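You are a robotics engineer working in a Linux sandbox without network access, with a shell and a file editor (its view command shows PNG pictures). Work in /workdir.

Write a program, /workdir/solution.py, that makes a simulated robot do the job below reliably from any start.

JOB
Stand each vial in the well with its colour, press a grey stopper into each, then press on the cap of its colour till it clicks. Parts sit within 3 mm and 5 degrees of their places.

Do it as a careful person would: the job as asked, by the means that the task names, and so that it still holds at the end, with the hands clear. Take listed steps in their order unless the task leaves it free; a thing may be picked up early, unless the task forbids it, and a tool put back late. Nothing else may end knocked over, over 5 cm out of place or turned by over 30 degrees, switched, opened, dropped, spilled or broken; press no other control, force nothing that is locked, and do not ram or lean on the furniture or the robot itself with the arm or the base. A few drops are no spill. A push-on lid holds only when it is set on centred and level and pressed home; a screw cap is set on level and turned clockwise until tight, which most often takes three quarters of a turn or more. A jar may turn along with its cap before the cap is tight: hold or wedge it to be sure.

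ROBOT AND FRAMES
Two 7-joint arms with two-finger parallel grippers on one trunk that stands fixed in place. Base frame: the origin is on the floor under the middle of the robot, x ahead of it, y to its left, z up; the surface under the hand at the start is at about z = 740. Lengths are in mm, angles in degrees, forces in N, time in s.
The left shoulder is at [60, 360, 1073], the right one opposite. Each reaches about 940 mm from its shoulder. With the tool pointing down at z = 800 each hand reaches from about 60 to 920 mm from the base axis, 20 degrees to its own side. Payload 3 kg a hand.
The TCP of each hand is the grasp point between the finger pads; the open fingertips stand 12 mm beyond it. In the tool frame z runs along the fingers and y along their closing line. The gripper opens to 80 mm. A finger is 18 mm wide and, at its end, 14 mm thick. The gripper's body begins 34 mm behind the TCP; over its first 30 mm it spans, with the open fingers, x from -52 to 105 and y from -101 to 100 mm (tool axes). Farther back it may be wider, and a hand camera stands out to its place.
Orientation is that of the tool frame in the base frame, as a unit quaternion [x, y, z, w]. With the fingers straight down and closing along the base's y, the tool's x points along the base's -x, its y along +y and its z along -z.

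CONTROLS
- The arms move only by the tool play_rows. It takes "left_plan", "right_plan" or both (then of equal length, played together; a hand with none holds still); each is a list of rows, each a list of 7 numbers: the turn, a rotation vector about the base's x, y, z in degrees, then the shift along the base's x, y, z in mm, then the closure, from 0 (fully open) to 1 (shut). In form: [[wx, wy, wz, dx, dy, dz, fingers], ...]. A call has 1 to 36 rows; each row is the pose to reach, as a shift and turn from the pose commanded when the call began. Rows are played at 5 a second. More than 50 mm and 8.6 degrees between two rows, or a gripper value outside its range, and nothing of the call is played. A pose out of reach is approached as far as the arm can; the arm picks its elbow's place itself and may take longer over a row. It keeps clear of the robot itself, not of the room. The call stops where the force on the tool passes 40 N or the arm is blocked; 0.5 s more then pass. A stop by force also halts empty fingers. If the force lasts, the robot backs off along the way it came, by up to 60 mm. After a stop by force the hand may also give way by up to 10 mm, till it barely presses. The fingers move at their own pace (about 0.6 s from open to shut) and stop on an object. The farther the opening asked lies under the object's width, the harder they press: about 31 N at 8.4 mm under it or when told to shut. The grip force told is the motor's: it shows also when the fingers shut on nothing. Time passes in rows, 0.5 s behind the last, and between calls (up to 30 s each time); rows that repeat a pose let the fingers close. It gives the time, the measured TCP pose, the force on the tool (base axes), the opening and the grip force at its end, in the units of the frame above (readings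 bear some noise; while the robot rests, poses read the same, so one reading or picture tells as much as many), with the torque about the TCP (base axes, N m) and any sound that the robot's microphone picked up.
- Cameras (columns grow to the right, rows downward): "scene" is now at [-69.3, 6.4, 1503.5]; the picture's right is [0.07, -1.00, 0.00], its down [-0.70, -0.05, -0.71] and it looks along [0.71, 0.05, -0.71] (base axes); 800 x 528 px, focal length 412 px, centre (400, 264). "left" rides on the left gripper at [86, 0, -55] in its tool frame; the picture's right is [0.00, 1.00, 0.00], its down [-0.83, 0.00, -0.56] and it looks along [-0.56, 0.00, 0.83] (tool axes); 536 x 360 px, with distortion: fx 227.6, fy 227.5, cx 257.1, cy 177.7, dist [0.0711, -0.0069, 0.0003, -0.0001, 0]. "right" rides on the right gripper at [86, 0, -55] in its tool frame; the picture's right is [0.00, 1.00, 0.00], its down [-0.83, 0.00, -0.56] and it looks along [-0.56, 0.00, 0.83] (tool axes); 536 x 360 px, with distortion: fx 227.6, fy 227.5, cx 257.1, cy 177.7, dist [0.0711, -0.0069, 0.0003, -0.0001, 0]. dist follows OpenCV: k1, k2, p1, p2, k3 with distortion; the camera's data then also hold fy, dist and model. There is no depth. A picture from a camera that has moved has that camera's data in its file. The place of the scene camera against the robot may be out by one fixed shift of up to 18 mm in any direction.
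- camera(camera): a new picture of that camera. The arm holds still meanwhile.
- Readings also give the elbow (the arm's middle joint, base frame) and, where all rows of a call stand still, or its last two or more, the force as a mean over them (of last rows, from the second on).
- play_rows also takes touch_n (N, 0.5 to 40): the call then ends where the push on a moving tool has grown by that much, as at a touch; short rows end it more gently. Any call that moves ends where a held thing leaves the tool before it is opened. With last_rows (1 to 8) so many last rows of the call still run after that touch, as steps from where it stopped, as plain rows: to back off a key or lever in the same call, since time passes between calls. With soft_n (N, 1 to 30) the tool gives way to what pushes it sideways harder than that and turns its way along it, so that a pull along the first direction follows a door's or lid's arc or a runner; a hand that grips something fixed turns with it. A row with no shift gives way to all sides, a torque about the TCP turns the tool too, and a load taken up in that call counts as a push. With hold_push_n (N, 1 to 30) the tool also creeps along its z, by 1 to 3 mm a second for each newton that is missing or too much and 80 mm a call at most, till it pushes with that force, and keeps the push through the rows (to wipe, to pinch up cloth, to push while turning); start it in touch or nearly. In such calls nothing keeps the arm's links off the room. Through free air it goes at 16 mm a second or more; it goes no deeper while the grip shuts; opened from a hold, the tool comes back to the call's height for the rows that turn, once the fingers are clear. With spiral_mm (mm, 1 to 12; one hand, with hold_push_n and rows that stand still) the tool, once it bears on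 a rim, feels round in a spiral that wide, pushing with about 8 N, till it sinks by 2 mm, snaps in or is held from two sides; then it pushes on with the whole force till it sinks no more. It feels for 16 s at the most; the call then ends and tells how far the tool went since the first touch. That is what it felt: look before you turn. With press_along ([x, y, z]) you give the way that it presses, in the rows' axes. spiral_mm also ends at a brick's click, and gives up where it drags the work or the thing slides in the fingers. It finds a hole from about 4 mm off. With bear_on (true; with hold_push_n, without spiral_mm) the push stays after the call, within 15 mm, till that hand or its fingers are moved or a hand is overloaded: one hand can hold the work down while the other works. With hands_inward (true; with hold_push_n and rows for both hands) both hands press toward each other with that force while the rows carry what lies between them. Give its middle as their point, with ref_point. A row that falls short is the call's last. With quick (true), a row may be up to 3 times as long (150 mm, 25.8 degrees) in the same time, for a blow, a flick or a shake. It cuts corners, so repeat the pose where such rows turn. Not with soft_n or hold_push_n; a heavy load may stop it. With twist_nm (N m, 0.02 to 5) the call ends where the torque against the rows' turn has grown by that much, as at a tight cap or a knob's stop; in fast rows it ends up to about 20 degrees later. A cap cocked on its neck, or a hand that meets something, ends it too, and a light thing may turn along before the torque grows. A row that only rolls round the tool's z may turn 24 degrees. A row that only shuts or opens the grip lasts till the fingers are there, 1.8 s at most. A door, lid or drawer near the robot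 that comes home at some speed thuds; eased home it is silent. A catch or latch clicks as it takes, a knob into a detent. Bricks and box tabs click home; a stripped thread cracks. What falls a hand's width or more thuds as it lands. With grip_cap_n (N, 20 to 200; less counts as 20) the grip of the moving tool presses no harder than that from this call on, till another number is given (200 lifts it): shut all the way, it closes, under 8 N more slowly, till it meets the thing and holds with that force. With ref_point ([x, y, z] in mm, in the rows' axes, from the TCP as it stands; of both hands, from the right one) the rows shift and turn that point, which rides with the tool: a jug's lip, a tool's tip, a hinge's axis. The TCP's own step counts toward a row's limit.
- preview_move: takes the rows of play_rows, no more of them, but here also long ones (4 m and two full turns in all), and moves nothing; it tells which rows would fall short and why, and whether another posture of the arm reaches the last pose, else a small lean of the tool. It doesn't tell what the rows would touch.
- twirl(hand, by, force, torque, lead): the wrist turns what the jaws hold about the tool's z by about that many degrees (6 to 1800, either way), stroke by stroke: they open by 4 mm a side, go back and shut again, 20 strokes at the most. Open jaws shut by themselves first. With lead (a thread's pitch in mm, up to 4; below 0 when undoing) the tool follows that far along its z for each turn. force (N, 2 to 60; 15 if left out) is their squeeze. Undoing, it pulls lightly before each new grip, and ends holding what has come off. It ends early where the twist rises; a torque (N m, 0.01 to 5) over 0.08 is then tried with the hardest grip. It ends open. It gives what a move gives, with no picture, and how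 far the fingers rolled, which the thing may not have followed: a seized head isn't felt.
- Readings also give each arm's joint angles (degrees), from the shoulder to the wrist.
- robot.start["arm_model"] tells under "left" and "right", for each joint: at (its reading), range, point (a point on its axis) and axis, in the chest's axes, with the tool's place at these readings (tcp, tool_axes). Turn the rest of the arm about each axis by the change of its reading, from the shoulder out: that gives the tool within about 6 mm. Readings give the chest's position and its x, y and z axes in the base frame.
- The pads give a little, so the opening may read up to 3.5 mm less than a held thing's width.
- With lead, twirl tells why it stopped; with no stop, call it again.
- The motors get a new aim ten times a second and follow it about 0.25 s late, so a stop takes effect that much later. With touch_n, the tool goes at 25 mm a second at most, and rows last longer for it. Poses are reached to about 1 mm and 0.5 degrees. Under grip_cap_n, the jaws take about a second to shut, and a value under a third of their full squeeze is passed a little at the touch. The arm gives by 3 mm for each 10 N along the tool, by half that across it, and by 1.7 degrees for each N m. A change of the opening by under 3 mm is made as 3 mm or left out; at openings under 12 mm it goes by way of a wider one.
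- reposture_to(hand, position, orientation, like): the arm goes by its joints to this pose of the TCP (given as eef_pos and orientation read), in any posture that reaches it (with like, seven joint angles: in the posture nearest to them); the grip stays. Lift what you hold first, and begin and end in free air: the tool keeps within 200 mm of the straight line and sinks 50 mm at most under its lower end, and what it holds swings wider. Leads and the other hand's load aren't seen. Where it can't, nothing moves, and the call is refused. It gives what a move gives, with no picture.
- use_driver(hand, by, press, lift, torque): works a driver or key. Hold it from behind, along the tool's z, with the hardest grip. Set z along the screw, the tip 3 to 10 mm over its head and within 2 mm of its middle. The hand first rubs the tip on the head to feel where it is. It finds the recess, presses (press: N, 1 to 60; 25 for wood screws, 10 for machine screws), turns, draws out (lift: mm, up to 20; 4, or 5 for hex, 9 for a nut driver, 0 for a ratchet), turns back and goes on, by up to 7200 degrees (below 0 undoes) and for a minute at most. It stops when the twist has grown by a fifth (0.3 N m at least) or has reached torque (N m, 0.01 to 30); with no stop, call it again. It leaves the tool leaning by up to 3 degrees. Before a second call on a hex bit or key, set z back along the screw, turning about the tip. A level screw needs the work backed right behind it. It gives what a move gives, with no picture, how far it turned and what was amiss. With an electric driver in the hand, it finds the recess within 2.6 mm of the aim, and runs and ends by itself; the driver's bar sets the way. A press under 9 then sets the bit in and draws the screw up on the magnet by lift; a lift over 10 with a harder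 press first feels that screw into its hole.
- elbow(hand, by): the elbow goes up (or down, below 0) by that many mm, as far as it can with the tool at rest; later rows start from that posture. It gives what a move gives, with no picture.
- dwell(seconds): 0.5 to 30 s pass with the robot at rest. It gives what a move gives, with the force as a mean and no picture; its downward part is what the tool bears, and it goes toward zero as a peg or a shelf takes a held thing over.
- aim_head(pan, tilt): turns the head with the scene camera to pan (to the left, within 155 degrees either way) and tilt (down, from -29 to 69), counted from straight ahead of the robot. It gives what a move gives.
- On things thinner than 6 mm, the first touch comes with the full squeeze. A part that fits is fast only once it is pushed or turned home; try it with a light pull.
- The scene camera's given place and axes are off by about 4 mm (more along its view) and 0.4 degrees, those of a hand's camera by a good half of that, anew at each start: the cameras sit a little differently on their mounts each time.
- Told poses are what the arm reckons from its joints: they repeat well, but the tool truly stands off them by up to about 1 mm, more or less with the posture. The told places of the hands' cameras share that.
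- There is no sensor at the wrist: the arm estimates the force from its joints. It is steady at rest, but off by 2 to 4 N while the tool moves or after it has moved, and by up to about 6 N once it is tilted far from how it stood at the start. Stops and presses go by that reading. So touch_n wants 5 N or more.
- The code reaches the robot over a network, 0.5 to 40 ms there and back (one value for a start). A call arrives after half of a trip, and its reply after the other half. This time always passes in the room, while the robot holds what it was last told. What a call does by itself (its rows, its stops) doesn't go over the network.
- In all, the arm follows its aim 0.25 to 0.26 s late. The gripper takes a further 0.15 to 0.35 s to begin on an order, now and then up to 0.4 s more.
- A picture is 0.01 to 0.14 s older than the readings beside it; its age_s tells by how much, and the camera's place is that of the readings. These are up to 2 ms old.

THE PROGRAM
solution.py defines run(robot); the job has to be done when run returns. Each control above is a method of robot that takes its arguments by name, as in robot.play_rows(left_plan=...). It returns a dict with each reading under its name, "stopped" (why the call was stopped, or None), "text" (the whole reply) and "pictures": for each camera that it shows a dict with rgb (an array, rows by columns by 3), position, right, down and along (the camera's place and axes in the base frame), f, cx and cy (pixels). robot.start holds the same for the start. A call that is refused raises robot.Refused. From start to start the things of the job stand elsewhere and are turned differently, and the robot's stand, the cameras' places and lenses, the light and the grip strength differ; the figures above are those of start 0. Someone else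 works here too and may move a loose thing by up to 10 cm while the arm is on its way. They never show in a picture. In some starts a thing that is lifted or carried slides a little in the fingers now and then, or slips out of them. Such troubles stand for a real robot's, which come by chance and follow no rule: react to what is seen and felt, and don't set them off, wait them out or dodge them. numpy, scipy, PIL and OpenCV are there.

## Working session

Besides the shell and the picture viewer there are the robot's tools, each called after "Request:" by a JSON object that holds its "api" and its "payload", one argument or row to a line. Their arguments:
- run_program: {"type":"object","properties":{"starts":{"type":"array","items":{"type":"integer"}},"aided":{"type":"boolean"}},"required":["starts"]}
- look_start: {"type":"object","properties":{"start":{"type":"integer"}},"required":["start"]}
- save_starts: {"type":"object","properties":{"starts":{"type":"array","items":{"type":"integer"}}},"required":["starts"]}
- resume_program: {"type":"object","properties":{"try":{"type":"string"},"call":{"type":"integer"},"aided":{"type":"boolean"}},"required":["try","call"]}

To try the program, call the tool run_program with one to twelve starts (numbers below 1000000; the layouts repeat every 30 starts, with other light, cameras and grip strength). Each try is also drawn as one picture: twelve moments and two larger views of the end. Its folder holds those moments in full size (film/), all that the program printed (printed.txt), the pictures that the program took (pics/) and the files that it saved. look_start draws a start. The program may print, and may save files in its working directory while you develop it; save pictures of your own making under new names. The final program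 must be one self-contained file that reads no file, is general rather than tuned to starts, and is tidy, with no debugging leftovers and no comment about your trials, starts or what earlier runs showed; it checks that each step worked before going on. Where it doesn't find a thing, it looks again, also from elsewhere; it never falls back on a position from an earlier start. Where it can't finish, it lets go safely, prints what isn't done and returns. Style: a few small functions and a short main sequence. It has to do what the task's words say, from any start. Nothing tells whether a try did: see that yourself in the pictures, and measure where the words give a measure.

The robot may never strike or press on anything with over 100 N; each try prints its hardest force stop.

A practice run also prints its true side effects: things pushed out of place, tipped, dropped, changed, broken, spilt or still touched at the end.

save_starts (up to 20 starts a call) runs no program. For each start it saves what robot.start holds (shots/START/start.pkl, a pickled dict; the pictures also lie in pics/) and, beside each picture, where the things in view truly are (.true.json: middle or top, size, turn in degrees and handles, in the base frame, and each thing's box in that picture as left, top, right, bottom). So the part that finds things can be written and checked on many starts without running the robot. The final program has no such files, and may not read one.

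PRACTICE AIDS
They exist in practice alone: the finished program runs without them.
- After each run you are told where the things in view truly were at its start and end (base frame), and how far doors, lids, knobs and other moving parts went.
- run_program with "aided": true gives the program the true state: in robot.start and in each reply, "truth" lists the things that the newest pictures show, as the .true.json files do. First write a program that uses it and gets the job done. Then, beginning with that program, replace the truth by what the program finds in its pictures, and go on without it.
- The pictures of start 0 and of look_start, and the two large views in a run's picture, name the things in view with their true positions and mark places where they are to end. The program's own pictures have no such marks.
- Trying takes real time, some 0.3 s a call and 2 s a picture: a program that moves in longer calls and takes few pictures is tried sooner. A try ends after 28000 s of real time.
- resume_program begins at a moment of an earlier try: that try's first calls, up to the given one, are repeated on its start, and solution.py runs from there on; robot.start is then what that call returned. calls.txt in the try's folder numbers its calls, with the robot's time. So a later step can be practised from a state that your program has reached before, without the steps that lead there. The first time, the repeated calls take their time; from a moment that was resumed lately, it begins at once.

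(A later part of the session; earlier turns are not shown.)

Request:
{"api": "run_program", "payload": {
  "starts": [3,4,6,14,19,21,23,10],
  "aided": true
}}

```text
start 3: the program ran to its end; ended at 550 s after 345 calls; force stops 0; side effects: none; picture: runs/013_start3/film.png
truly, at the start (base frame, mm): capping block middle [675.0, -25.0, 763.0], turned -90.0 degrees; red label vial middle [868.0, 148.0, 785.0], turned 43.0 degrees; green label vial middle [639.0, 176.0, 796.0], turned -75.0 degrees; blue label vial middle [700.0, 302.0, 796.0], turned -136.0 degrees; vial stopper middle [735.0, -288.0, 755.0], turned -162.0 degrees; vial stopper middle [624.0, -345.0, 755.0], turned -77.0 degrees; vial stopper middle [615.0, -402.0, 755.0], turned -23.0 degrees; red vial cap middle [820.0, -347.0, 755.0], turned -159.0 degrees; green vial cap middle [784.0, -58.0, 756.0], turned 26.0 degrees; blue vial cap middle [724.0, -363.0, 756.0], turned 141.0 degrees; vial kit board middle [675.0, -25.0, 744.0], turned -90.0 degrees
truly, at the end (base frame, mm): capping block middle [675.0, -25.0, 763.0], turned -90.0 degrees; red label vial middle [676.0, 53.0, 802.0], turned 49.0 degrees; green label vial middle [676.0, -24.0, 802.0], turned -75.0 degrees; blue label vial middle [676.0, -102.0, 802.0], turned -135.0 degrees; red vial cap middle [676.0, 53.0, 849.0], turned -43.0 degrees; green vial cap middle [676.0, -24.0, 849.0], turned 25.0 degrees; blue vial cap middle [676.0, -102.0, 849.0], turned 141.0 degrees
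298 Looking again: the right arm was stopped on its way.
385 Looking again: the right arm was stopped on its way.
391 Looking again: no loose cap is in sight and within reach.
418 Looking again: no loose cap is in sight and within reach.
444 Looking again: no loose cap is in sight and within reach.
470 Looking again: no loose cap is in sight and within reach.
497 Looking again: no loose cap is in sight and within reach.
522 Looking again: no loose cap is in sight and within reach.
550 Not done: the cap at the red well.
550 Not done: the cap at the green well.
550 END

start 4: the program ran to its end; ended at 283 s after 174 calls; force stops 0; side effects: none; picture: runs/013_start4/film.png
truly, at the start (base frame, mm): capping block middle [672.0, 9.0, 763.0], turned -90.0 degrees; red label vial middle [791.0, 74.0, 796.0], turned 45.0 degrees; green label vial middle [883.0, 291.0, 764.0], turned 94.0 degrees; blue label vial middle [782.0, 350.0, 796.0], turned -35.0 degrees; vial stopper middle [747.0, -358.0, 755.0], turned -5.0 degrees; vial stopper middle [798.0, -227.0, 755.0], turned -23.0 degrees; vial stopper middle [655.0, -316.0, 755.0], turned 48.0 degrees; red vial cap middle [796.0, -301.0, 756.0], turned -116.0 degrees; green vial cap middle [779.0, -46.0, 756.0], turned -105.0 degrees; blue vial cap middle [616.0, -167.0, 756.0], turned -173.0 degrees; vial kit board middle [672.0, 9.0, 744.0], turned -90.0 degrees
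truly, at the end (base frame, mm): capping block middle [672.0, 9.0, 763.0], turned -90.0 degrees; red label vial middle [672.0, 88.0, 802.0], turned 46.0 degrees; green label vial middle [688.0, 234.0, 773.0], turned -29.0 degrees; blue label vial middle [673.0, -69.0, 802.0], turned -36.0 degrees; vial stopper middle [747.0, -358.0, 755.0], turned -5.0 degrees; vial stopper middle [798.0, -227.0, 755.0], turned -23.0 degrees; vial stopper middle [655.0, -316.0, 755.0], turned 48.0 degrees; red vial cap middle [796.0, -301.0, 756.0], turned -116.0 degrees; green vial cap middle [779.0, -46.0, 756.0], turned -105.0 degrees; blue vial cap middle [616.0, -167.0, 756.0], turned -173.0 degrees
282 Not done: the vial at the green well.
282 Not done: the stopper at the red well.
282 Not done: the stopper at the green well.
282 Not done: the stopper at the blue well.
282 Not done: the cap at the red well.
282 Not done: the cap at the green well.
282 Not done: the cap at the blue well.
282 END

start 6: the program ran to its end; ended at 1297 s after 531 calls; force stops 0; side effects: none; picture: runs/013_start6/film.png
truly, at the start (base frame, mm): capping block middle [797.0, -83.0, 763.0], turned -91.0 degrees; red label vial middle [660.0, -40.0, 796.0], turned -8.0 degrees; green label vial middle [771.0, 461.0, 764.0], turned -179.0 degrees; blue label vial middle [644.0, 308.0, 796.0], turned 46.0 degrees; vial stopper middle [623.0, 33.0, 755.0], turned -87.0 degrees; vial stopper middle [672.0, -350.0, 755.0], turned -2.0 degrees; vial stopper middle [620.0, -245.0, 755.0], turned -111.0 degrees; red vial cap middle [754.0, -244.0, 756.0], turned -50.0 degrees; green vial cap middle [726.0, 81.0, 756.0], turned 41.0 degrees; blue vial cap middle [777.0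, -332.0, 756.0], turned 166.0 degrees; vial kit board middle [670.0, 8.0, 744.0], turned -90.0 degrees
truly, at the end (base frame, mm): capping block middle [799.0, -83.0, 763.0], turned -90.0 degrees; red label vial middle [799.0, -5.0, 802.0], turned -23.0 degrees; green label vial middle [799.0, -83.0, 802.0], turned -144.0 degrees; blue label vial middle [798.0, -161.0, 802.0], turned 145.0 degrees; vial stopper middle [798.0, -161.0, 847.0], turned -48.0 degrees; vial stopper middle [635.0, -131.0, 755.0], turned 4.0 degrees; vial stopper middle [620.0, -245.0, 755.0], turned -111.0 degrees; red vial cap middle [754.0, -244.0, 756.0], turned -50.0 degrees; green vial cap middle [726.0, 81.0, 756.0], turned 41.0 degrees; blue vial cap middle [777.0, -332.0, 756.0], turned 166.0 degrees
191 Looking again: the right arm was stopped on its way.
317 Looking again: the grey stopper does not go in.
455 Looking again: the grey stopper does not go in.
592 Looking again: the grey stopper does not go in.
728 Looking again: the grey stopper does not go in.
865 Looking again: the grey stopper does not go in.
1001 Looking again: the grey stopper does not go in.
1143 Looking again: the grey stopper does not go in.
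1281 Looking again: the grey stopper does not go in.
1297 Not done: the stopper at the red well.
1297 Not done: the stopper at the green well.
1297 Not done: the stopper at the blue well.
1297 Not done: the cap at the red well.
1297 Not done: the cap at the green well.
1297 Not done: the cap at the blue well.
1297 END

start 14: the program ran to its end; ended at 1173 s after 490 calls; force stops 0; side effects: none; picture: runs/013_start14/film.png
truly, at the start (base frame, mm): capping block middle [731.0, 15.0, 763.0], turned -89.0 degrees; red label vial middle [845.0, 17.0, 796.0], turned 82.0 degrees; green label vial middle [673.0, 357.0, 796.0], turned 171.0 degrees; blue label vial middle [811.0, 247.0, 796.0], turned -71.0 degrees; vial stopper middle [806.0, -369.0, 752.0], turned -4.0 degrees; vial stopper middle [726.0, -251.0, 755.0], turned 134.0 degrees; vial stopper middle [837.0, -236.0, 755.0], turned -2.0 degrees; red vial cap middle [691.0, -354.0, 756.0], turned -32.0 degrees; green vial cap middle [820.0, -78.0, 756.0], turned 25.0 degrees; blue vial cap middle [792.0, -305.0, 756.0], turned 39.0 degrees; vial kit board middle [731.0, 15.0, 744.0], turned -89.0 degrees
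truly, at the end (base frame, mm): capping block middle [732.0, 16.0, 763.0], turned -88.0 degrees; red label vial middle [729.0, 94.0, 802.0], turned 43.0 degrees; green label vial middle [732.0, 16.0, 802.0], turned 159.0 degrees; blue label vial middle [734.0, -62.0, 802.0], turned -64.0 degrees; vial stopper middle [750.0, -205.0, 755.0], turned -4.0 degrees; vial stopper middle [734.0, -62.0, 847.0], turned 132.0 degrees; vial stopper middle [732.0, 16.0, 847.0], turned 1.0 degrees; red vial cap middle [692.0, -354.0, 756.0], turned -32.0 degrees; green vial cap middle [649.0, -168.0, 756.0], turned 25.0 degrees; blue vial cap middle [792.0, -305.0, 756.0], turned 39.0 degrees
95 Looking again: the left arm was stopped on its way.
97 Looking again: the green vial slipped out of the fingers.
131 Looking again: the green vial slipped out of the fingers.
211 Looking again: the red vial slipped out of the fingers.
279 Looking again: the fingers did not close on the grey stopper.
334 Looking again: the right arm was stopped on its way.
420 Looking again: the right arm was stopped on its way.
584 Looking again: the grey stopper does not go in.
728 Looking again: the grey stopper does not go in.
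874 Looking again: the grey stopper does not go in.
1017 Looking again: the grey stopper does not go in.
1158 Looking again: the grey stopper does not go in.
1173 Not done: the stopper at the red well.
1173 Not done: the stopper at the green well.
1173 Not done: the stopper at the blue well.
1173 Not done: the cap at the red well.
1173 Not done: the cap at the green well.
1173 Not done: the cap at the blue well.
1173 END

start 19: the program ran to its end; ended at 625 s after 339 calls; force stops 0; side effects: none; picture: runs/013_start19/film.png
truly, at the start (base frame, mm): capping block middle [681.0, 56.0, 763.0], turned 161.0 degrees; red label vial middle [870.0, 195.0, 785.0], turned -108.0 degrees; green label vial middle [642.0, 208.0, 796.0], turned 124.0 degrees; blue label vial middle [893.0, 348.0, 764.0], turned -90.0 degrees; vial stopper middle [616.0, -130.0, 755.0], turned 127.0 degrees; vial stopper middle [723.0, -365.0, 750.0], turned -155.0 degrees; vial stopper middle [823.0, -220.0, 751.0], turned 83.0 degrees; red vial cap middle [638.0, -342.0, 756.0], turned 94.0 degrees; green vial cap middle [782.0, -88.0, 756.0], turned -52.0 degrees; blue vial cap middle [756.0, -213.0, 756.0], turned -114.0 degrees; vial kit board middle [675.0, 25.0, 744.0], turned -90.0 degrees
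truly, at the end (base frame, mm): capping block middle [681.0, 56.0, 763.0], turned 161.0 degrees; red label vial middle [755.0, 31.0, 802.0], turned 175.0 degrees; green label vial middle [681.0, 56.0, 802.0], turned 123.0 degrees; blue label vial middle [608.0, 82.0, 802.0], turned -5.0 degrees; vial stopper middle [681.0, 56.0, 847.0], turned 125.0 degrees; vial stopper middle [608.0, 82.0, 847.0], turned -171.0 degrees; vial stopper middle [755.0, 31.0, 847.0], turned 131.0 degrees; red vial cap middle [638.0, -342.0, 756.0], turned 94.0 degrees; green vial cap middle [782.0, -88.0, 756.0], turned -52.0 degrees; blue vial cap middle [756.0, -213.0, 756.0], turned -114.0 degrees
350 Looking again: the right arm was stopped on its way.
356 Looking again: no loose stopper is in sight and within reach.
394 Looking again: no loose stopper is in sight and within reach.
434 Looking again: no loose stopper is in sight and within reach.
470 Looking again: no loose stopper is in sight and within reach.
508 Looking again: no loose stopper is in sight and within reach.
549 Looking again: no loose stopper is in sight and within reach.
585 Looking again: no loose stopper is in sight and within reach.
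625 Not done: the stopper at the red well.
625 Not done: the cap at the red well.
625 Not done: the cap at the green well.
625 Not done: the cap at the blue well.
625 END

start 21: the program ran to its end; ended at 1170 s after 506 calls; force stops 0; side effects: none; picture: runs/013_start21/film.png
truly, at the start (base frame, mm): capping block middle [728.0, 7.0, 763.0], turned 7.0 degrees; red label vial middle [871.0, 173.0, 788.0], turned -141.0 degrees; green label vial middle [650.0, 263.0, 796.0], turned -33.0 degrees; blue label vial middle [638.0, 413.0, 796.0], turned -64.0 degrees; vial stopper middle [749.0, -158.0, 755.0], turned 8.0 degrees; vial stopper middle [774.0, -239.0, 755.0], turned -86.0 degrees; vial stopper middle [648.0, -313.0, 751.0], turned 151.0 degrees; red vial cap middle [804.0, -158.0, 756.0], turned 164.0 degrees; green vial cap middle [688.0, -96.0, 756.0], turned 86.0 degrees; blue vial cap middle [632.0, -184.0, 756.0], turned 151.0 degrees; vial kit board middle [675.0, 75.0, 744.0], turned -90.0 degrees
truly, at the end (base frame, mm): capping block middle [728.0, 7.0, 763.0], turned 7.0 degrees; red label vial middle [652.0, -3.0, 802.0], turned -124.0 degrees; green label vial middle [729.0, 8.0, 802.0], turned 1.0 degrees; blue label vial middle [806.0, 17.0, 802.0], turned 11.0 degrees; vial stopper middle [729.0, 8.0, 847.0], turned 43.0 degrees; vial stopper middle [652.0, -3.0, 847.0], turned -87.0 degrees; vial stopper middle [640.0, 175.0, 755.0], turned 153.0 degrees; red vial cap middle [804.0, -158.0, 756.0], turned 164.0 degrees; green vial cap middle [688.0, -96.0, 756.0], turned 86.0 degrees; blue vial cap middle [632.0, -184.0, 756.0], turned 151.0 degrees
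202 Looking again: the right arm was stopped on its way.
354 Looking again: the grey stopper does not go in.
491 Looking again: the grey stopper does not go in.
621 Looking again: the grey stopper does not go in.
752 Looking again: the grey stopper does not go in.
887 Looking again: the grey stopper does not go in.
1018 Looking again: the grey stopper does not go in.
1152 Looking again: the grey stopper does not go in.
1170 Not done: the stopper at the green well.
1170 Not done: the stopper at the blue well.
1170 Not done: the cap at the red well.
1170 Not done: the cap at the green well.
1170 Not done: the cap at the blue well.
1170 END

start 23: the program ran to its end; ended at 1179 s after 476 calls; force stops 0; side effects: none; picture: runs/013_start23/film.png
truly, at the start (base frame, mm): capping block middle [762.0, -6.0, 763.0], turned 18.0 degrees; red label vial middle [850.0, 253.0, 796.0], turned 70.0 degrees; green label vial middle [677.0, 332.0, 796.0], turned -124.0 degrees; blue label vial middle [721.0, 497.0, 796.0], turned 25.0 degrees; vial stopper middle [793.0, -120.0, 755.0], turned 89.0 degrees; vial stopper middle [780.0, -247.0, 751.0], turned 146.0 degrees; vial stopper middle [863.0, -136.0, 755.0], turned -157.0 degrees; red vial cap middle [691.0, -142.0, 756.0], turned -35.0 degrees; green vial cap middle [812.0, 180.0, 756.0], turned -17.0 degrees; blue vial cap middle [837.0, -221.0, 756.0], turned -173.0 degrees; vial kit board middle [730.0, 140.0, 744.0], turned -90.0 degrees
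truly, at the end (base frame, mm): capping block middle [762.0, -5.0, 763.0], turned 18.0 degrees; red label vial middle [688.0, -28.0, 802.0], turned 70.0 degrees; green label vial middle [762.0, -5.0, 802.0], turned -78.0 degrees; blue label vial middle [837.0, 18.0, 802.0], turned 56.0 degrees; vial stopper middle [688.0, -28.0, 847.0], turned 88.0 degrees; vial stopper middle [645.0, 121.0, 755.0], turned -154.0 degrees; vial stopper middle [762.0, -5.0, 847.0], turned -70.0 degrees; red vial cap middle [691.0, -142.0, 756.0], turned -35.0 degrees; green vial cap middle [812.0, 181.0, 756.0], turned -17.0 degrees; blue vial cap middle [837.0, -220.0, 756.0], turned -173.0 degrees
159 Looking again: the right arm was stopped on its way.
312 Looking again: the grey stopper does not go in.
457 Looking again: the grey stopper does not go in.
597 Looking again: the grey stopper does not go in.
740 Looking again: the grey stopper does not go in.
878 Looking again: the grey stopper does not go in.
1020 Looking again: the grey stopper does not go in.
1162 Looking again: the grey stopper does not go in.
1179 Not done: the stopper at the green well.
1179 Not done: the stopper at the blue well.
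1179 Not done: the cap at the red well.
1179 Not done: the cap at the green well.
1179 Not done: the cap at the blue well.
1179 END

start 10: the program ran to its end; ended at 558 s after 311 calls; force stops 0; side effects: none; picture: runs/013_start10/film.png
truly, at the start (base frame, mm): capping block middle [676.0, 43.0, 763.0], turned 179.0 degrees; red label vial middle [685.0, 183.0, 796.0], turned 130.0 degrees; green label vial middle [627.0, 347.0, 796.0], turned 57.0 degrees; blue label vial middle [748.0, 294.0, 796.0], turned 85.0 degrees; vial stopper middle [573.0, -295.0, 755.0], turned -77.0 degrees; vial stopper middle [649.0, -278.0, 755.0], turned -132.0 degrees; vial stopper middle [630.0, -338.0, 755.0], turned 138.0 degrees; red vial cap middle [774.0, -342.0, 754.0], turned -165.0 degrees; green vial cap middle [777.0, -67.0, 756.0], turned 111.0 degrees; blue vial cap middle [593.0, -125.0, 756.0], turned 31.0 degrees; vial kit board middle [634.0, -32.0, 744.0], turned -91.0 degrees
truly, at the end (base frame, mm): capping block middle [676.0, 43.0, 763.0], turned 179.0 degrees; red label vial middle [754.0, 41.0, 802.0], turned 129.0 degrees; green label vial middle [676.0, 43.0, 802.0], turned 56.0 degrees; blue label vial middle [598.0, 45.0, 802.0], turned 85.0 degrees; vial stopper middle [754.0, 41.0, 847.0], turned 87.0 degrees; vial stopper middle [676.0, 43.0, 847.0], turned -148.0 degrees; vial stopper middle [598.0, 45.0, 847.0], turned 141.0 degrees; red vial cap middle [774.0, -342.0, 754.0], turned -165.0 degrees; green vial cap middle [543.0, -210.0, 756.0], turned -98.0 degrees; blue vial cap middle [593.0, -125.0, 756.0], turned 31.0 degrees
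141 Looking again: the fingers did not close on the grey stopper.
261 Looking again: the right arm was stopped on its way.
269 Looking again: no loose stopper is in sight and within reach.
304 Looking again: no loose stopper is in sight and within reach.
341 Looking again: no loose stopper is in sight and within reach.
378 Looking again: no loose stopper is in sight and within reach.
411 Looking again: no loose stopper is in sight and within reach.
448 Looking again: no loose stopper is in sight and within reach.
483 Looking again: no loose stopper is in sight and within reach.
520 Looking again: no loose stopper is in sight and within reach.
558 Not done: the stopper at the red well.
558 Not done: the cap at the red well.
558 Not done: the cap at the green well.
558 Not done: the cap at the blue well.
558 END
```

```bash
cd /workdir && cat src/e_hand.py && cat src/f_job.py
```

```text
# ---------------------------------------------------------------- the hands

SQUASHED = {"vial": 1.0, "stopper": np.array([1.015, 0.945, 1.0]), "cap": 1.0}


class Trouble(Exception):
    """A step did not go as it should."""


class Hand:
    """One arm with its gripper and its camera."""

    def __init__(self, robot, side):
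        self.robot, self.side = robot, side
        self.held, self.sounds = None, ""
        self.read(robot.start)
        self.opening = self.width
        self.mount = find_mount(robot.start["pictures"][side], self.pose, self.width)

    def read(self, reply):
        turned = Rotation.from_quat(reply[self.side + "_orientation"]).as_matrix()
        self.pose = Pose(np.array(reply[self.side + "_eef_pos"], float), turned)
        self.width = reply[self.side + "_gripper_width"]
        self.twist = reply[self.side + "_joint angles"][2]
        self.sounds += str(reply.get("heard") or "")

    def rows(self, poses):
        return [[*Rotation.from_matrix(pose.R @ self.pose.R.T).as_rotvec(degrees=True).tolist(),
                 *(pose.p - self.pose.p).tolist(), float(np.clip(1 - self.opening / 80, 0, 1))] for pose in poses]

    def play(self, poses, **options):
        """Plays one call and tells whether it ran to its end."""
        reply = self.robot.play_rows(**{self.side + "_plan": self.rows(poses)}, **options)
        self.read(reply)
        note("play", self, poses, options, reply)
        if self.held and self.width < 12:
            part, self.held = self.held, None
            raise Trouble(f"the {part} slipped out of the fingers")
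        return not reply["stopped"]

    def follow(self, poses):
        while poses:
            turns = np.cumsum([angle(a.R[:, 0], b.R[:, 0]) for a, b in zip([self.pose] + poses, poses)])
            count = min(36, int((turns < 150).sum()))
            if not self.play(poses[:count]) or apart(self.pose, poses[count - 1]) > 8:
                raise Trouble(f"the {self.side} arm was stopped on its way")
            poses = poses[count:]

    def rise(self, height, step=25):
        """Goes straight up to a height, if it is lower."""
        if height > self.pose.p[2] + 3:
            self.follow(between(self.pose, at_height(self.pose, height), step))

    def travel(self, scene, goal):
        way = route(scene, self.side, self.pose, goal, max(self.width, self.opening), self.held)
        if way is None:
            raise Trouble(f"the {self.side} hand has no clear way")
        self.follow(way)
        if abs(self.twist) > 30:
            self.read(self.robot.elbow(hand=self.side, by=200))
            note("elbow", self.twist, self.pose.p - goal.p)

    def feel(self, goal, step, force):
        """Goes straight down to the goal, unless it touches something first; tells whether it did."""
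        return not self.play(between(at_height(goal, self.pose.p[2]), goal, step), touch_n=force)

    def feel_round(self):
        self.play([self.pose] * 2, hold_push_n=9, spiral_mm=5, press_along=[0, 0, -1])

    def grip(self, opening):
        self.opening = opening
        self.play([self.pose] * 2)

    def release(self, width):
        self.held = None
        self.grip(width + PLAY)

    def view(self, picture):
        view, finger = View(picture, compose(self.pose, self.mount)), FINGER + Y * (self.width / 2 - 0.5)
        pieces = [finger[finger[:, 2] >= -5], finger[(finger[:, 2] <= -5) & (FINGER[:, 1] >= 6)]]
        return view.without([placed(self.pose, piece * [1.15, sign, 1]) for piece in pieces for sign in (1, -1)])

    def look(self):
        reply = self.robot.camera(camera=self.side)
        note("look", self, reply)
        return self.view(reply["pictures"][self.side])

    def carried(self):
        """The held part, in the base frame."""
        return self.held.at(compose(self.pose, self.held.pose))

    def measure_held(self, view):
        """Finds out how the held part sits between the fingers: as taken, slid down, or swung too."""
        part, (x, y, z) = self.carried(), self.pose.R.T
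        down = unit(np.cross(y, np.cross(y, Z)))

        def outline(eye):
            return outline_of(part)(eye) * SQUASHED[part.kind]

        def best_fit(poses, shifts, freedom):
            scores = [match(outline, pose, [view], 0.7, shifts) for pose in poses]
            fits = [fit(outline, moved(poses[k], shifts[scores[k].argmax()]), [view], freedom, (1.5, 1, 1))
                    for k in np.argsort([-row.max() for row in scores])[:4]]
            return max(((match(outline, pose, [view], 0.4)[0], pose) for pose in fits), key=lambda pair: pair[0])
        found = [best_fit([part.pose], np.zeros((1, 3)), along(down, y)),
                 best_fit([part.pose], np.arange(2, 15, 0.5)[:, None] * down, along(down, y))]
        if part.kind != "stopper":
            swung = [nudged(part.pose, np.r_[0 * X, y * swing]) for swing in range(-30, 31, 5)]
            shifts = grid(np.arange(-10, 10.1), [0], np.arange(-10, 14.1)).reshape(-1, 3) @ self.pose.R.T
            found.append(best_fit(swung, shifts, np.vstack([along(x, y, z), np.r_[0 * X, y]])))
        value, pose = found[np.argmax([value - 0.08 * k for k, (value, _) in enumerate(found)])]
        note("held", self, part, found, pose)
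        if value > FAIR:
            self.held = part.at(compose(inverse(self.pose), pose))
# ---------------------------------------------------------------- the job

# Poses of the left hand (x, y, z, yaw, lean) for looking round; the right hand mirrors them.
LOOKOUTS = ((470, 260, 960, 0, 5), (690, 380, 1020, 0, -5), (700, 150, 1010, -15, -15))
MORE_LOOKOUTS = ((740, 300, 1000, 50, -15), (560, 420, 980, -60, 0), (430, 170, 1000, -20, -20))
PARKED = (400, 500, 1040, 0, 0)
HOVER, LIFT, AIMING = 888.0, 36.0, 52.0
# Heights over a part's seat: from where it is felt in, and under which it counts as in.
ENTRY = {"vial": 26.0, "stopper": 12.0, "cap": 17.0}
SEATED = {"vial": 9.0, "stopper": 4.5, "cap": 6.0}
STEPS = [(kind, colour) for kind in ("vial", "stopper", "cap") for colour in COLOURS]
PATIENCE = 9


def lookout(side, x, y, z, yaw, lean):
    sign = SIDES[side]
    return Pose(np.array([x, sign * y, z], float), turn(Z, sign * yaw) @ turn(Y, -lean) @ DOWN)


def hover(tool):
    return at_height(tool, max(HOVER, tool.p[2] + 50))


class Cell:
    """The two hands and what they know of the scene."""

    def __init__(self, robot):
        self.robot = robot
        self.hands = {side: Hand(robot, side) for side in SIDES}
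        self.scene = None

    def poses(self):
        return {side: hand.pose for side, hand in self.hands.items()}

    def to_do(self):
        return [step for step in STEPS if not self.scene or step not in self.scene.fitted]

    # ------------------------------------------------------------ looking

    def withdraw(self, place):
        """Takes both hands to a place, the one that is farther in first."""
        for hand in sorted(self.hands.values(), key=lambda hand: -apart(hand.pose, lookout(hand.side, *PARKED))):
            hand.travel(self.scene, lookout(hand.side, *place))

    def look_from(self, places):
        """Both hands' views from each of these places."""
        views = []
        for place in places:
            ways = {side: between(hand.pose, lookout(side, *place), 45) for side, hand in self.hands.items()}
            count = max(map(len, ways.values()))
            reply = self.robot.play_rows(**{side + "_plan": self.hands[side].rows(way + way[-1:] * (count - len(way)))
                                            for side, way in ways.items()})
            for hand in self.hands.values():
                hand.read(reply)
            views += [hand.look() for hand in self.hands.values()]
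        return views

    def survey(self):
        """Looks round till fixtures and parts are found, or no place to look from is left."""
        old, views = self.scene, []
        for hand in self.hands.values():
            hand.opening = 80
        if old:
            self.withdraw(LOOKOUTS[0])
        for places, margin in ((LOOKOUTS, 130), (MORE_LOOKOUTS, 260)):
            views += self.look_from(places)
            board, block = old.board if old else find_board(views), find_block(views)
            if board and block:
                self.scene = Scene(board, find_leaflet(views, board), block)
                self.scene.fitted = old.fitted if old else set()
                for part, count in self.scene.missing():
                    self.scene.loose += self.scene.find(part, count, views, margin)
                if not self.scene.missing():
                    break
        if self.scene is old:
            raise Trouble("the board or the block is not in sight")

    def second_view(self, hand):
        x, y, _ = hand.pose.R.T
        for shift in (y * 70, -y * 70, -x * 60, x * 60):
            goal = moved(hand.pose, shift * [1, 1, 0])
            if strain(hand.side, goal) < np.inf and crowding(self.scene, goal, hand.width) < 1:
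                hand.travel(self.scene, goal)
                break
        return hand.look()

    def look_closely(self, hand, part):
        """Corrects a loose part's pose from nearby; it may have been moved."""
        scene = self.scene.changed(without=part)
        views = [hand.look()]
        value, seen = scene.examine(part, part.pose.p, [scene.unblocked(views[0], part)], ())
        if value < SURE or part.tilt > 5 or scene.off_board(seen.pose.p) > -8:
            views.append(self.second_view(hand))
            value, seen = scene.examine(part, part.pose.p, [scene.unblocked(view, part) for view in views], TILTS[part.kind])
        note("close", part, seen, value, len(views))
        if value < SURE:
            others = [one for one in scene.find(part, 1, views, 260) if np.linalg.norm(one.pose.p - part.pose.p) < 150]
            if not others and value < FAIR + 0.1:
                raise Trouble(f"the {part} is no longer where it was")
            seen = others[0] if others else seen
        part.pose = seen.pose

    def see_vial(self, view, colour):
        """Corrects the block's pose; gives how well a vial shows in this well, and how far off its middle."""
        rings = view.without([self.scene.seat(*step).hull(2) for step in self.scene.fitted])
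        block = refind_block(self.scene.block, [rings]) or find_block([rings])
        if not block:
            raise Trouble("the block is no longer where it was")
        note("block", self.scene.block, block)
        self.scene.block = block
        vial = self.scene.seat("vial", colour)
        seen = vial.at(fit(outline_of(vial), vial.pose, [view], SLIDE, (3, 2, 1.2, 1)))
        note("vial", vial, seen, score(seen, [view]))
        return score(seen, [view]), seen.pose.p - vial.pose.p

    # ------------------------------------------------------------ handling

    def take_turn(self, side):
        """Gets the other hand out of the way."""
        for other, hand in self.hands.items():
            if other != side and apart(hand.pose, lookout(other, *PARKED)) > 20:
                hand.travel(self.scene, lookout(other, *PARKED))
        return self.hands[side]

    def pick(self, part, planner):
        """Takes a loose part, by the best plan for it once it has been seen from nearby."""
        plan = planner()
        for _ in range(4):
            if not plan:
                return None
            hand, before = self.take_turn(plan.hold.side), part.pose.p
            hand.opening = plan.hold.width + PLAY
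            hand.travel(self.scene, hover(plan.grasp))
            self.look_closely(hand, part)
            plan = planner()
            if plan and plan.hold.side == hand.side and np.linalg.norm(part.pose.p - before) < 15:
                break
        else:
            raise Trouble(f"the {part} does not keep its place")
        note("plan", part, plan)
        hand.opening = plan.hold.width + PLAY
        hand.travel(self.scene, hover(plan.grasp))
        if hand.feel(plan.grasp, 5, 9) and hand.pose.p[2] > plan.grasp.p[2] + 2:
            raise Trouble(f"the fingers met something on their way to the {part}")
        hand.grip(0)
        if not -6 < hand.width - plan.hold.width < 2.5:
            hand.release(plan.hold.width)
            raise Trouble(f"the fingers did not close on the {part}")
        inside = compose(inverse(hand.pose), compose(plan.grasp, plan.hold.pose))
        hand.held, hand.sounds = part.at(Pose(inside.p * [1, 0, 1], plan.hold.pose.R)), ""
        self.scene.loose.remove(part)
        hand.rise(hand.pose.p[2] + LIFT, 15)
        return plan

    def tool_for(self, hand, hold, goal, inertia=0.007):
        """The tool's pose that brings the held part, as it now sits, to the goal."""
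        _, tool = best_tool(self.scene, hold, tool_poses(goal, hand.held.pose), hand.pose, inertia)
        if not tool:
            raise Trouble(f"the {hand.held} cannot be brought to its place in this grip")
        return tool

    def set_down(self, hand, hold, goal):
        """Lowers the held part on to the board and lets go."""
        hand.travel(self.scene, moved(self.tool_for(hand, hold, goal), Z * LIFT))
        hand.measure_held(hand.look())
        tool = self.tool_for(hand, hold, goal, 1)
        hand.travel(self.scene, moved(tool, Z * (LIFT - 6)))
        if not hand.feel(moved(tool, Z * 5), 5, 9):
            hand.feel(moved(tool, -Z * 8), 2, 6)
        hand.release(hold.width)
        self.scene.loose.append(goal if goal.tilt > 45 else goal.at(flat_pose(*goal.pose.p)).resting(BOARD_TOP))
        hand.rise(hover(hand.pose).p[2])

    def stage(self, part, colour):
        """Moves a part to a free spot from which it can be fitted; tells whether there was a way."""
        def usable(spot):
            scene = self.scene.changed(without=part) if part.kind == "vial" else self.scene.with_vials(part)
            standing = part.at(flat_pose(*spot)).resting(BOARD_TOP)
            return plan_fitting(scene, standing, scene.seat(part.kind, colour), self.poses())
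        plan = self.pick(part, lambda: plan_staging(self.scene, part, self.poses(), usable))
        if plan:
            self.set_down(self.hands[plan.hold.side], plan.hold, plan.goal)
        return bool(plan)

    def aim(self, hand, kind, colour):
        """Measures the held part and its seat in one picture, and gives the seat."""
        view = hand.look()
        hand.measure_held(view)
        value, offset = self.see_vial(view.without([hand.carried().hull(2)]), colour)
        seat = self.scene.seat(kind, colour)
        return seat.at(moved(seat.pose, offset)) if kind != "vial" and value > FAIR else seat

    def insert(self, hand, hold, kind, colour):
        """Lowers the held part into its seat and lets go; where it catches, it is felt in."""
        def sits():
            note("insert", hand, seat, tool, hand.carried().pose.p[2] - seat.pose.p[2])
            return hand.carried().pose.p[2] - seat.pose.p[2] < SEATED[kind]
        tool = self.tool_for(hand, hold, self.scene.seat(kind, colour))
        for _ in range(3):
            hand.travel(self.scene, moved(tool, Z * AIMING))
            seat = self.aim(hand, kind, colour)
            before, tool = tool, self.tool_for(hand, hold, seat, 1)
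            if apart(before, tool) > 15:
                continue
            if not hand.feel(moved(tool, Z * ENTRY[kind]), 5, 9):
                hand.feel(moved(tool, -Z * 5), 2, 8)
            if not sits():
                hand.feel_round()
            if sits():
                hand.release(hold.width)
                return seat
            hand.rise(tool.p[2] + AIMING)
        raise Trouble(f"the {hand.held} does not go in")

    def press(self, hand, seat):
        """Presses on the seated part with the shut fingertips, till it clicks."""
        hand.rise(hand.pose.p[2] + 22)
        hand.grip(0)
        tip = TIP * [np.clip(-15 * hand.pose.R[2, 0], -1, 1), 1, 1]
        tool = Pose(seat.pose.p + Z * DRUMS[seat.kind][-1][2] - hand.pose.R @ tip, hand.pose.R)
        for force in (26, 34):
            hand.follow(between(hand.pose, moved(tool, Z * 6), 10))
            hand.feel(moved(tool, -Z * 16), 1.2, force)
            if "snap" in hand.sounds:
                break
        hand.rise(hand.pose.p[2] + 40)
        if "snap" not in hand.sounds:
            raise Trouble(f"the {seat} did not click")

    def confirm_vial(self, hand, colour):
        hand.rise(hand.pose.p[2] + 50)
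        value, offset = self.see_vial(hand.look(), colour)
        if value < FAIR or np.linalg.norm(offset) > 3:
            raise Trouble(f"the {colour} vial does not stand in its well")

    def fit_next(self, kind):
        """Fits the easiest part of this kind, or else puts one where it can be fitted from."""
        scene = self.scene

        def planner(part, colour):
            return plan_fitting(scene, part, scene.seat(kind, colour), self.poses())
        pairs = [(part, colour) for colour in COLOURS if (kind, colour) not in scene.fitted
                 for part in scene.loose if str(part) == str(scene.seat(kind, colour))]
        costs = {pair: plan.cost for pair in pairs for plan in [planner(*pair)] if plan}
        if not costs:
            if not any(self.stage(*pair) for pair in pairs):
                raise Trouble(f"no loose {kind} is in sight and within reach")
            return
        part, colour = min(costs, key=costs.get)
        plan = self.pick(part, partial(planner, part, colour))
        if plan:
            hand = self.hands[plan.hold.side]
            seat = self.insert(hand, plan.hold, kind, colour)
            if kind == "vial":
                self.confirm_vial(hand, colour)
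            else:
                self.press(hand, seat)
            scene.fitted.add((kind, colour))

    def clear_block(self):
        """Moves away a cap or stopper that the vials in their wells would shut in; tells whether it did."""
        for part in self.scene.loose:
            if part.kind != "vial" and box_gap(*self.scene.boxes()[2], part.pose.p) < 110:
                now, later = (min((cost for cost, _, _ in grasps(scene, part, self.poses(), range(-60, 61, 10))), default=np.inf)
                              for scene in (self.scene, self.scene.with_vials()))
                if later > now + 3 and self.stage(part, part.colour if part.kind == "cap" else "green"):
                    return True
        return False

    def work(self):
        kind, _ = self.to_do()[0]
        if kind != "vial" or not self.clear_block():
            self.fit_next(kind)

    def let_go(self):
        """Puts down what is held and lifts the hands."""
        for hand in self.hands.values():
            if hand.held:
                hand.rise(hover(hand.pose).p[2])
                hold, spots = Hold(hand.side, hand.held.pose, hand.width + 2, 0), free_spots(self.scene, hand.carried())
                for tilts, spot in product((RIGHTS_ITSELF[hand.held.kind], (90,)), spots[:6]):
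                    _, tool, goal = best_set_down(self.scene, hold, set_downs(hand.held, spot, tilts), hand.pose)
                    if tool:
                        self.set_down(hand, hold, goal)
                        break
                else:
                    raise Trouble(f"there is no room to put down the {hand.held}")
            hand.rise(HOVER)


def run(robot):
    cell, sure, idle = Cell(robot), False, 0
    while cell.to_do() and idle < PATIENCE:
        left = len(cell.to_do())
        try:
            if not sure:
                cell.let_go()
                cell.survey()
            cell.work()
            sure = True
        except (Trouble, robot.Refused) as trouble:
            print(f"Looking again: {trouble}.")
            sure = False
        idle = 0 if len(cell.to_do()) < left else idle + 1
    try:
        cell.let_go()
        if cell.scene:
            cell.withdraw(PARKED)
    except (Trouble, robot.Refused) as trouble:
        print(f"The hands are not parked: {trouble}.")
    for kind, colour in cell.to_do():
        print(f"Not done: the {kind} at the {colour} well.")
```

```bash
cd /workdir && ./ev.sh 013_start3 220 | head -120; cat ev.sh
```

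```text
== 013_start3
21 plan green vial left w32 pitch -0 cost 0.2 l0 y-15 ->675,-25 t0
41 plan blue vial left w32 pitch -0 cost 0.7 l0 y-15 ->675,-102 t0
61 play l n3 [ 674.8 -103.5  891. ] l0 y-15 w44.4 off[-0.7  0.3 -5.2] F[-1.3  1.9  0.2] j[34 53  4 64 -4 63 24]    TEXT ["left joints allow a turn about the tool's z of: [250.0, -100.0]"]
66 plan red vial left w52 pitch 80 cost 40.4 l22 y-2 ->691,194 t90
93 plan red vial left w52 pitch -60 cost 19.6 l31 y180 ->691,194 t0
117 plan red vial left w32 pitch -0 cost 0.0 l0 y-150 ->676,52 t0
144 plan grey stopper right w31 pitch -0 cost 2.2 l0 y0 ->674,-25 t0
177 plan grey stopper right w31 pitch -10 cost 3.9 l10 y30 ->674,-104 t0
209 plan grey stopper right w31 pitch -10 cost 4.5 l10 y30 ->676,52 t0
240 plan blue cap right w40 pitch -0 cost 2.3 l0 y120 ->675,-104 t0
260 play r n1 [ 673.4 -103.9  874.1] l0 y120 w53.2 off[-0.8 -0.3 -5.3] F[-0.9 -0.2 -1.5] j[  3  36  23 100 -18  48 -87]    TEXT ["right joints allow a turn about the tool's z of: [240.0, -140.0]"]
271 plan green cap right w40 pitch -0 cost 3.9 l0 y150 ->675,-26 t0
298 play r n2 [676.5 -25.5 894.5] l0 y150 w0.0 off[ -1.1  -0.6 -13.9] F[ 0.4 -1.4 -0.9] j[   6   41   27   90  -22   54 -109]    TEXT ["right joints allow a turn about the tool's z of: [260.0, -110.0]"]
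298 PRINT Looking again: the right arm was stopped on its way.
332 plan red cap right w40 pitch 30 cost 6.0 l5 y-0 ->688,-325 t15
356 plan red cap right w40 pitch -0 cost 2.6 l0 y120 ->676,52 t0
385 play r n2 [675.8  53.  893.5] l0 y120 w0.0 off[ -1.5  -1.4 -15. ] F[-0.3 -1.4  0.5] j[ 18  48  22  76 -18  60 -77]    TEXT ["right joints allow a turn about the tool's z of: [220.0, -140.0]"]
385 PRINT Looking again: the right arm was stopped on its way.
391 PRINT Looking again: no loose cap is in sight and within reach.
418 PRINT Looking again: no loose cap is in sight and within reach.
444 PRINT Looking again: no loose cap is in sight and within reach.
470 PRINT Looking again: no loose cap is in sight and within reach.
497 PRINT Looking again: no loose cap is in sight and within reach.
522 PRINT Looking again: no loose cap is in sight and within reach.
550 PRINT Not done: the cap at the red well.
550 PRINT Not done: the cap at the green well.
550 PRINT END
#!/bin/bash
# ev.sh run-prefix : events
for d in /workdir/runs/$1*; do echo "== $(basename $d)"; grep -E "PRINT|SLID|SWUNG|spiral_mm|TEXT| plan " $d/notes.txt | sed -E "s/ F\[.*spiral_mm.*\} +(snap)?.*/ SP \1/; s/ grasp \[[^]]*\]//; s/ goal \[ *([0-9]+)\.[0-9]? +(-?[0-9]+)[^]]*\]/ ->\1,\2/" | cut -c1-${2:-170}; done
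```

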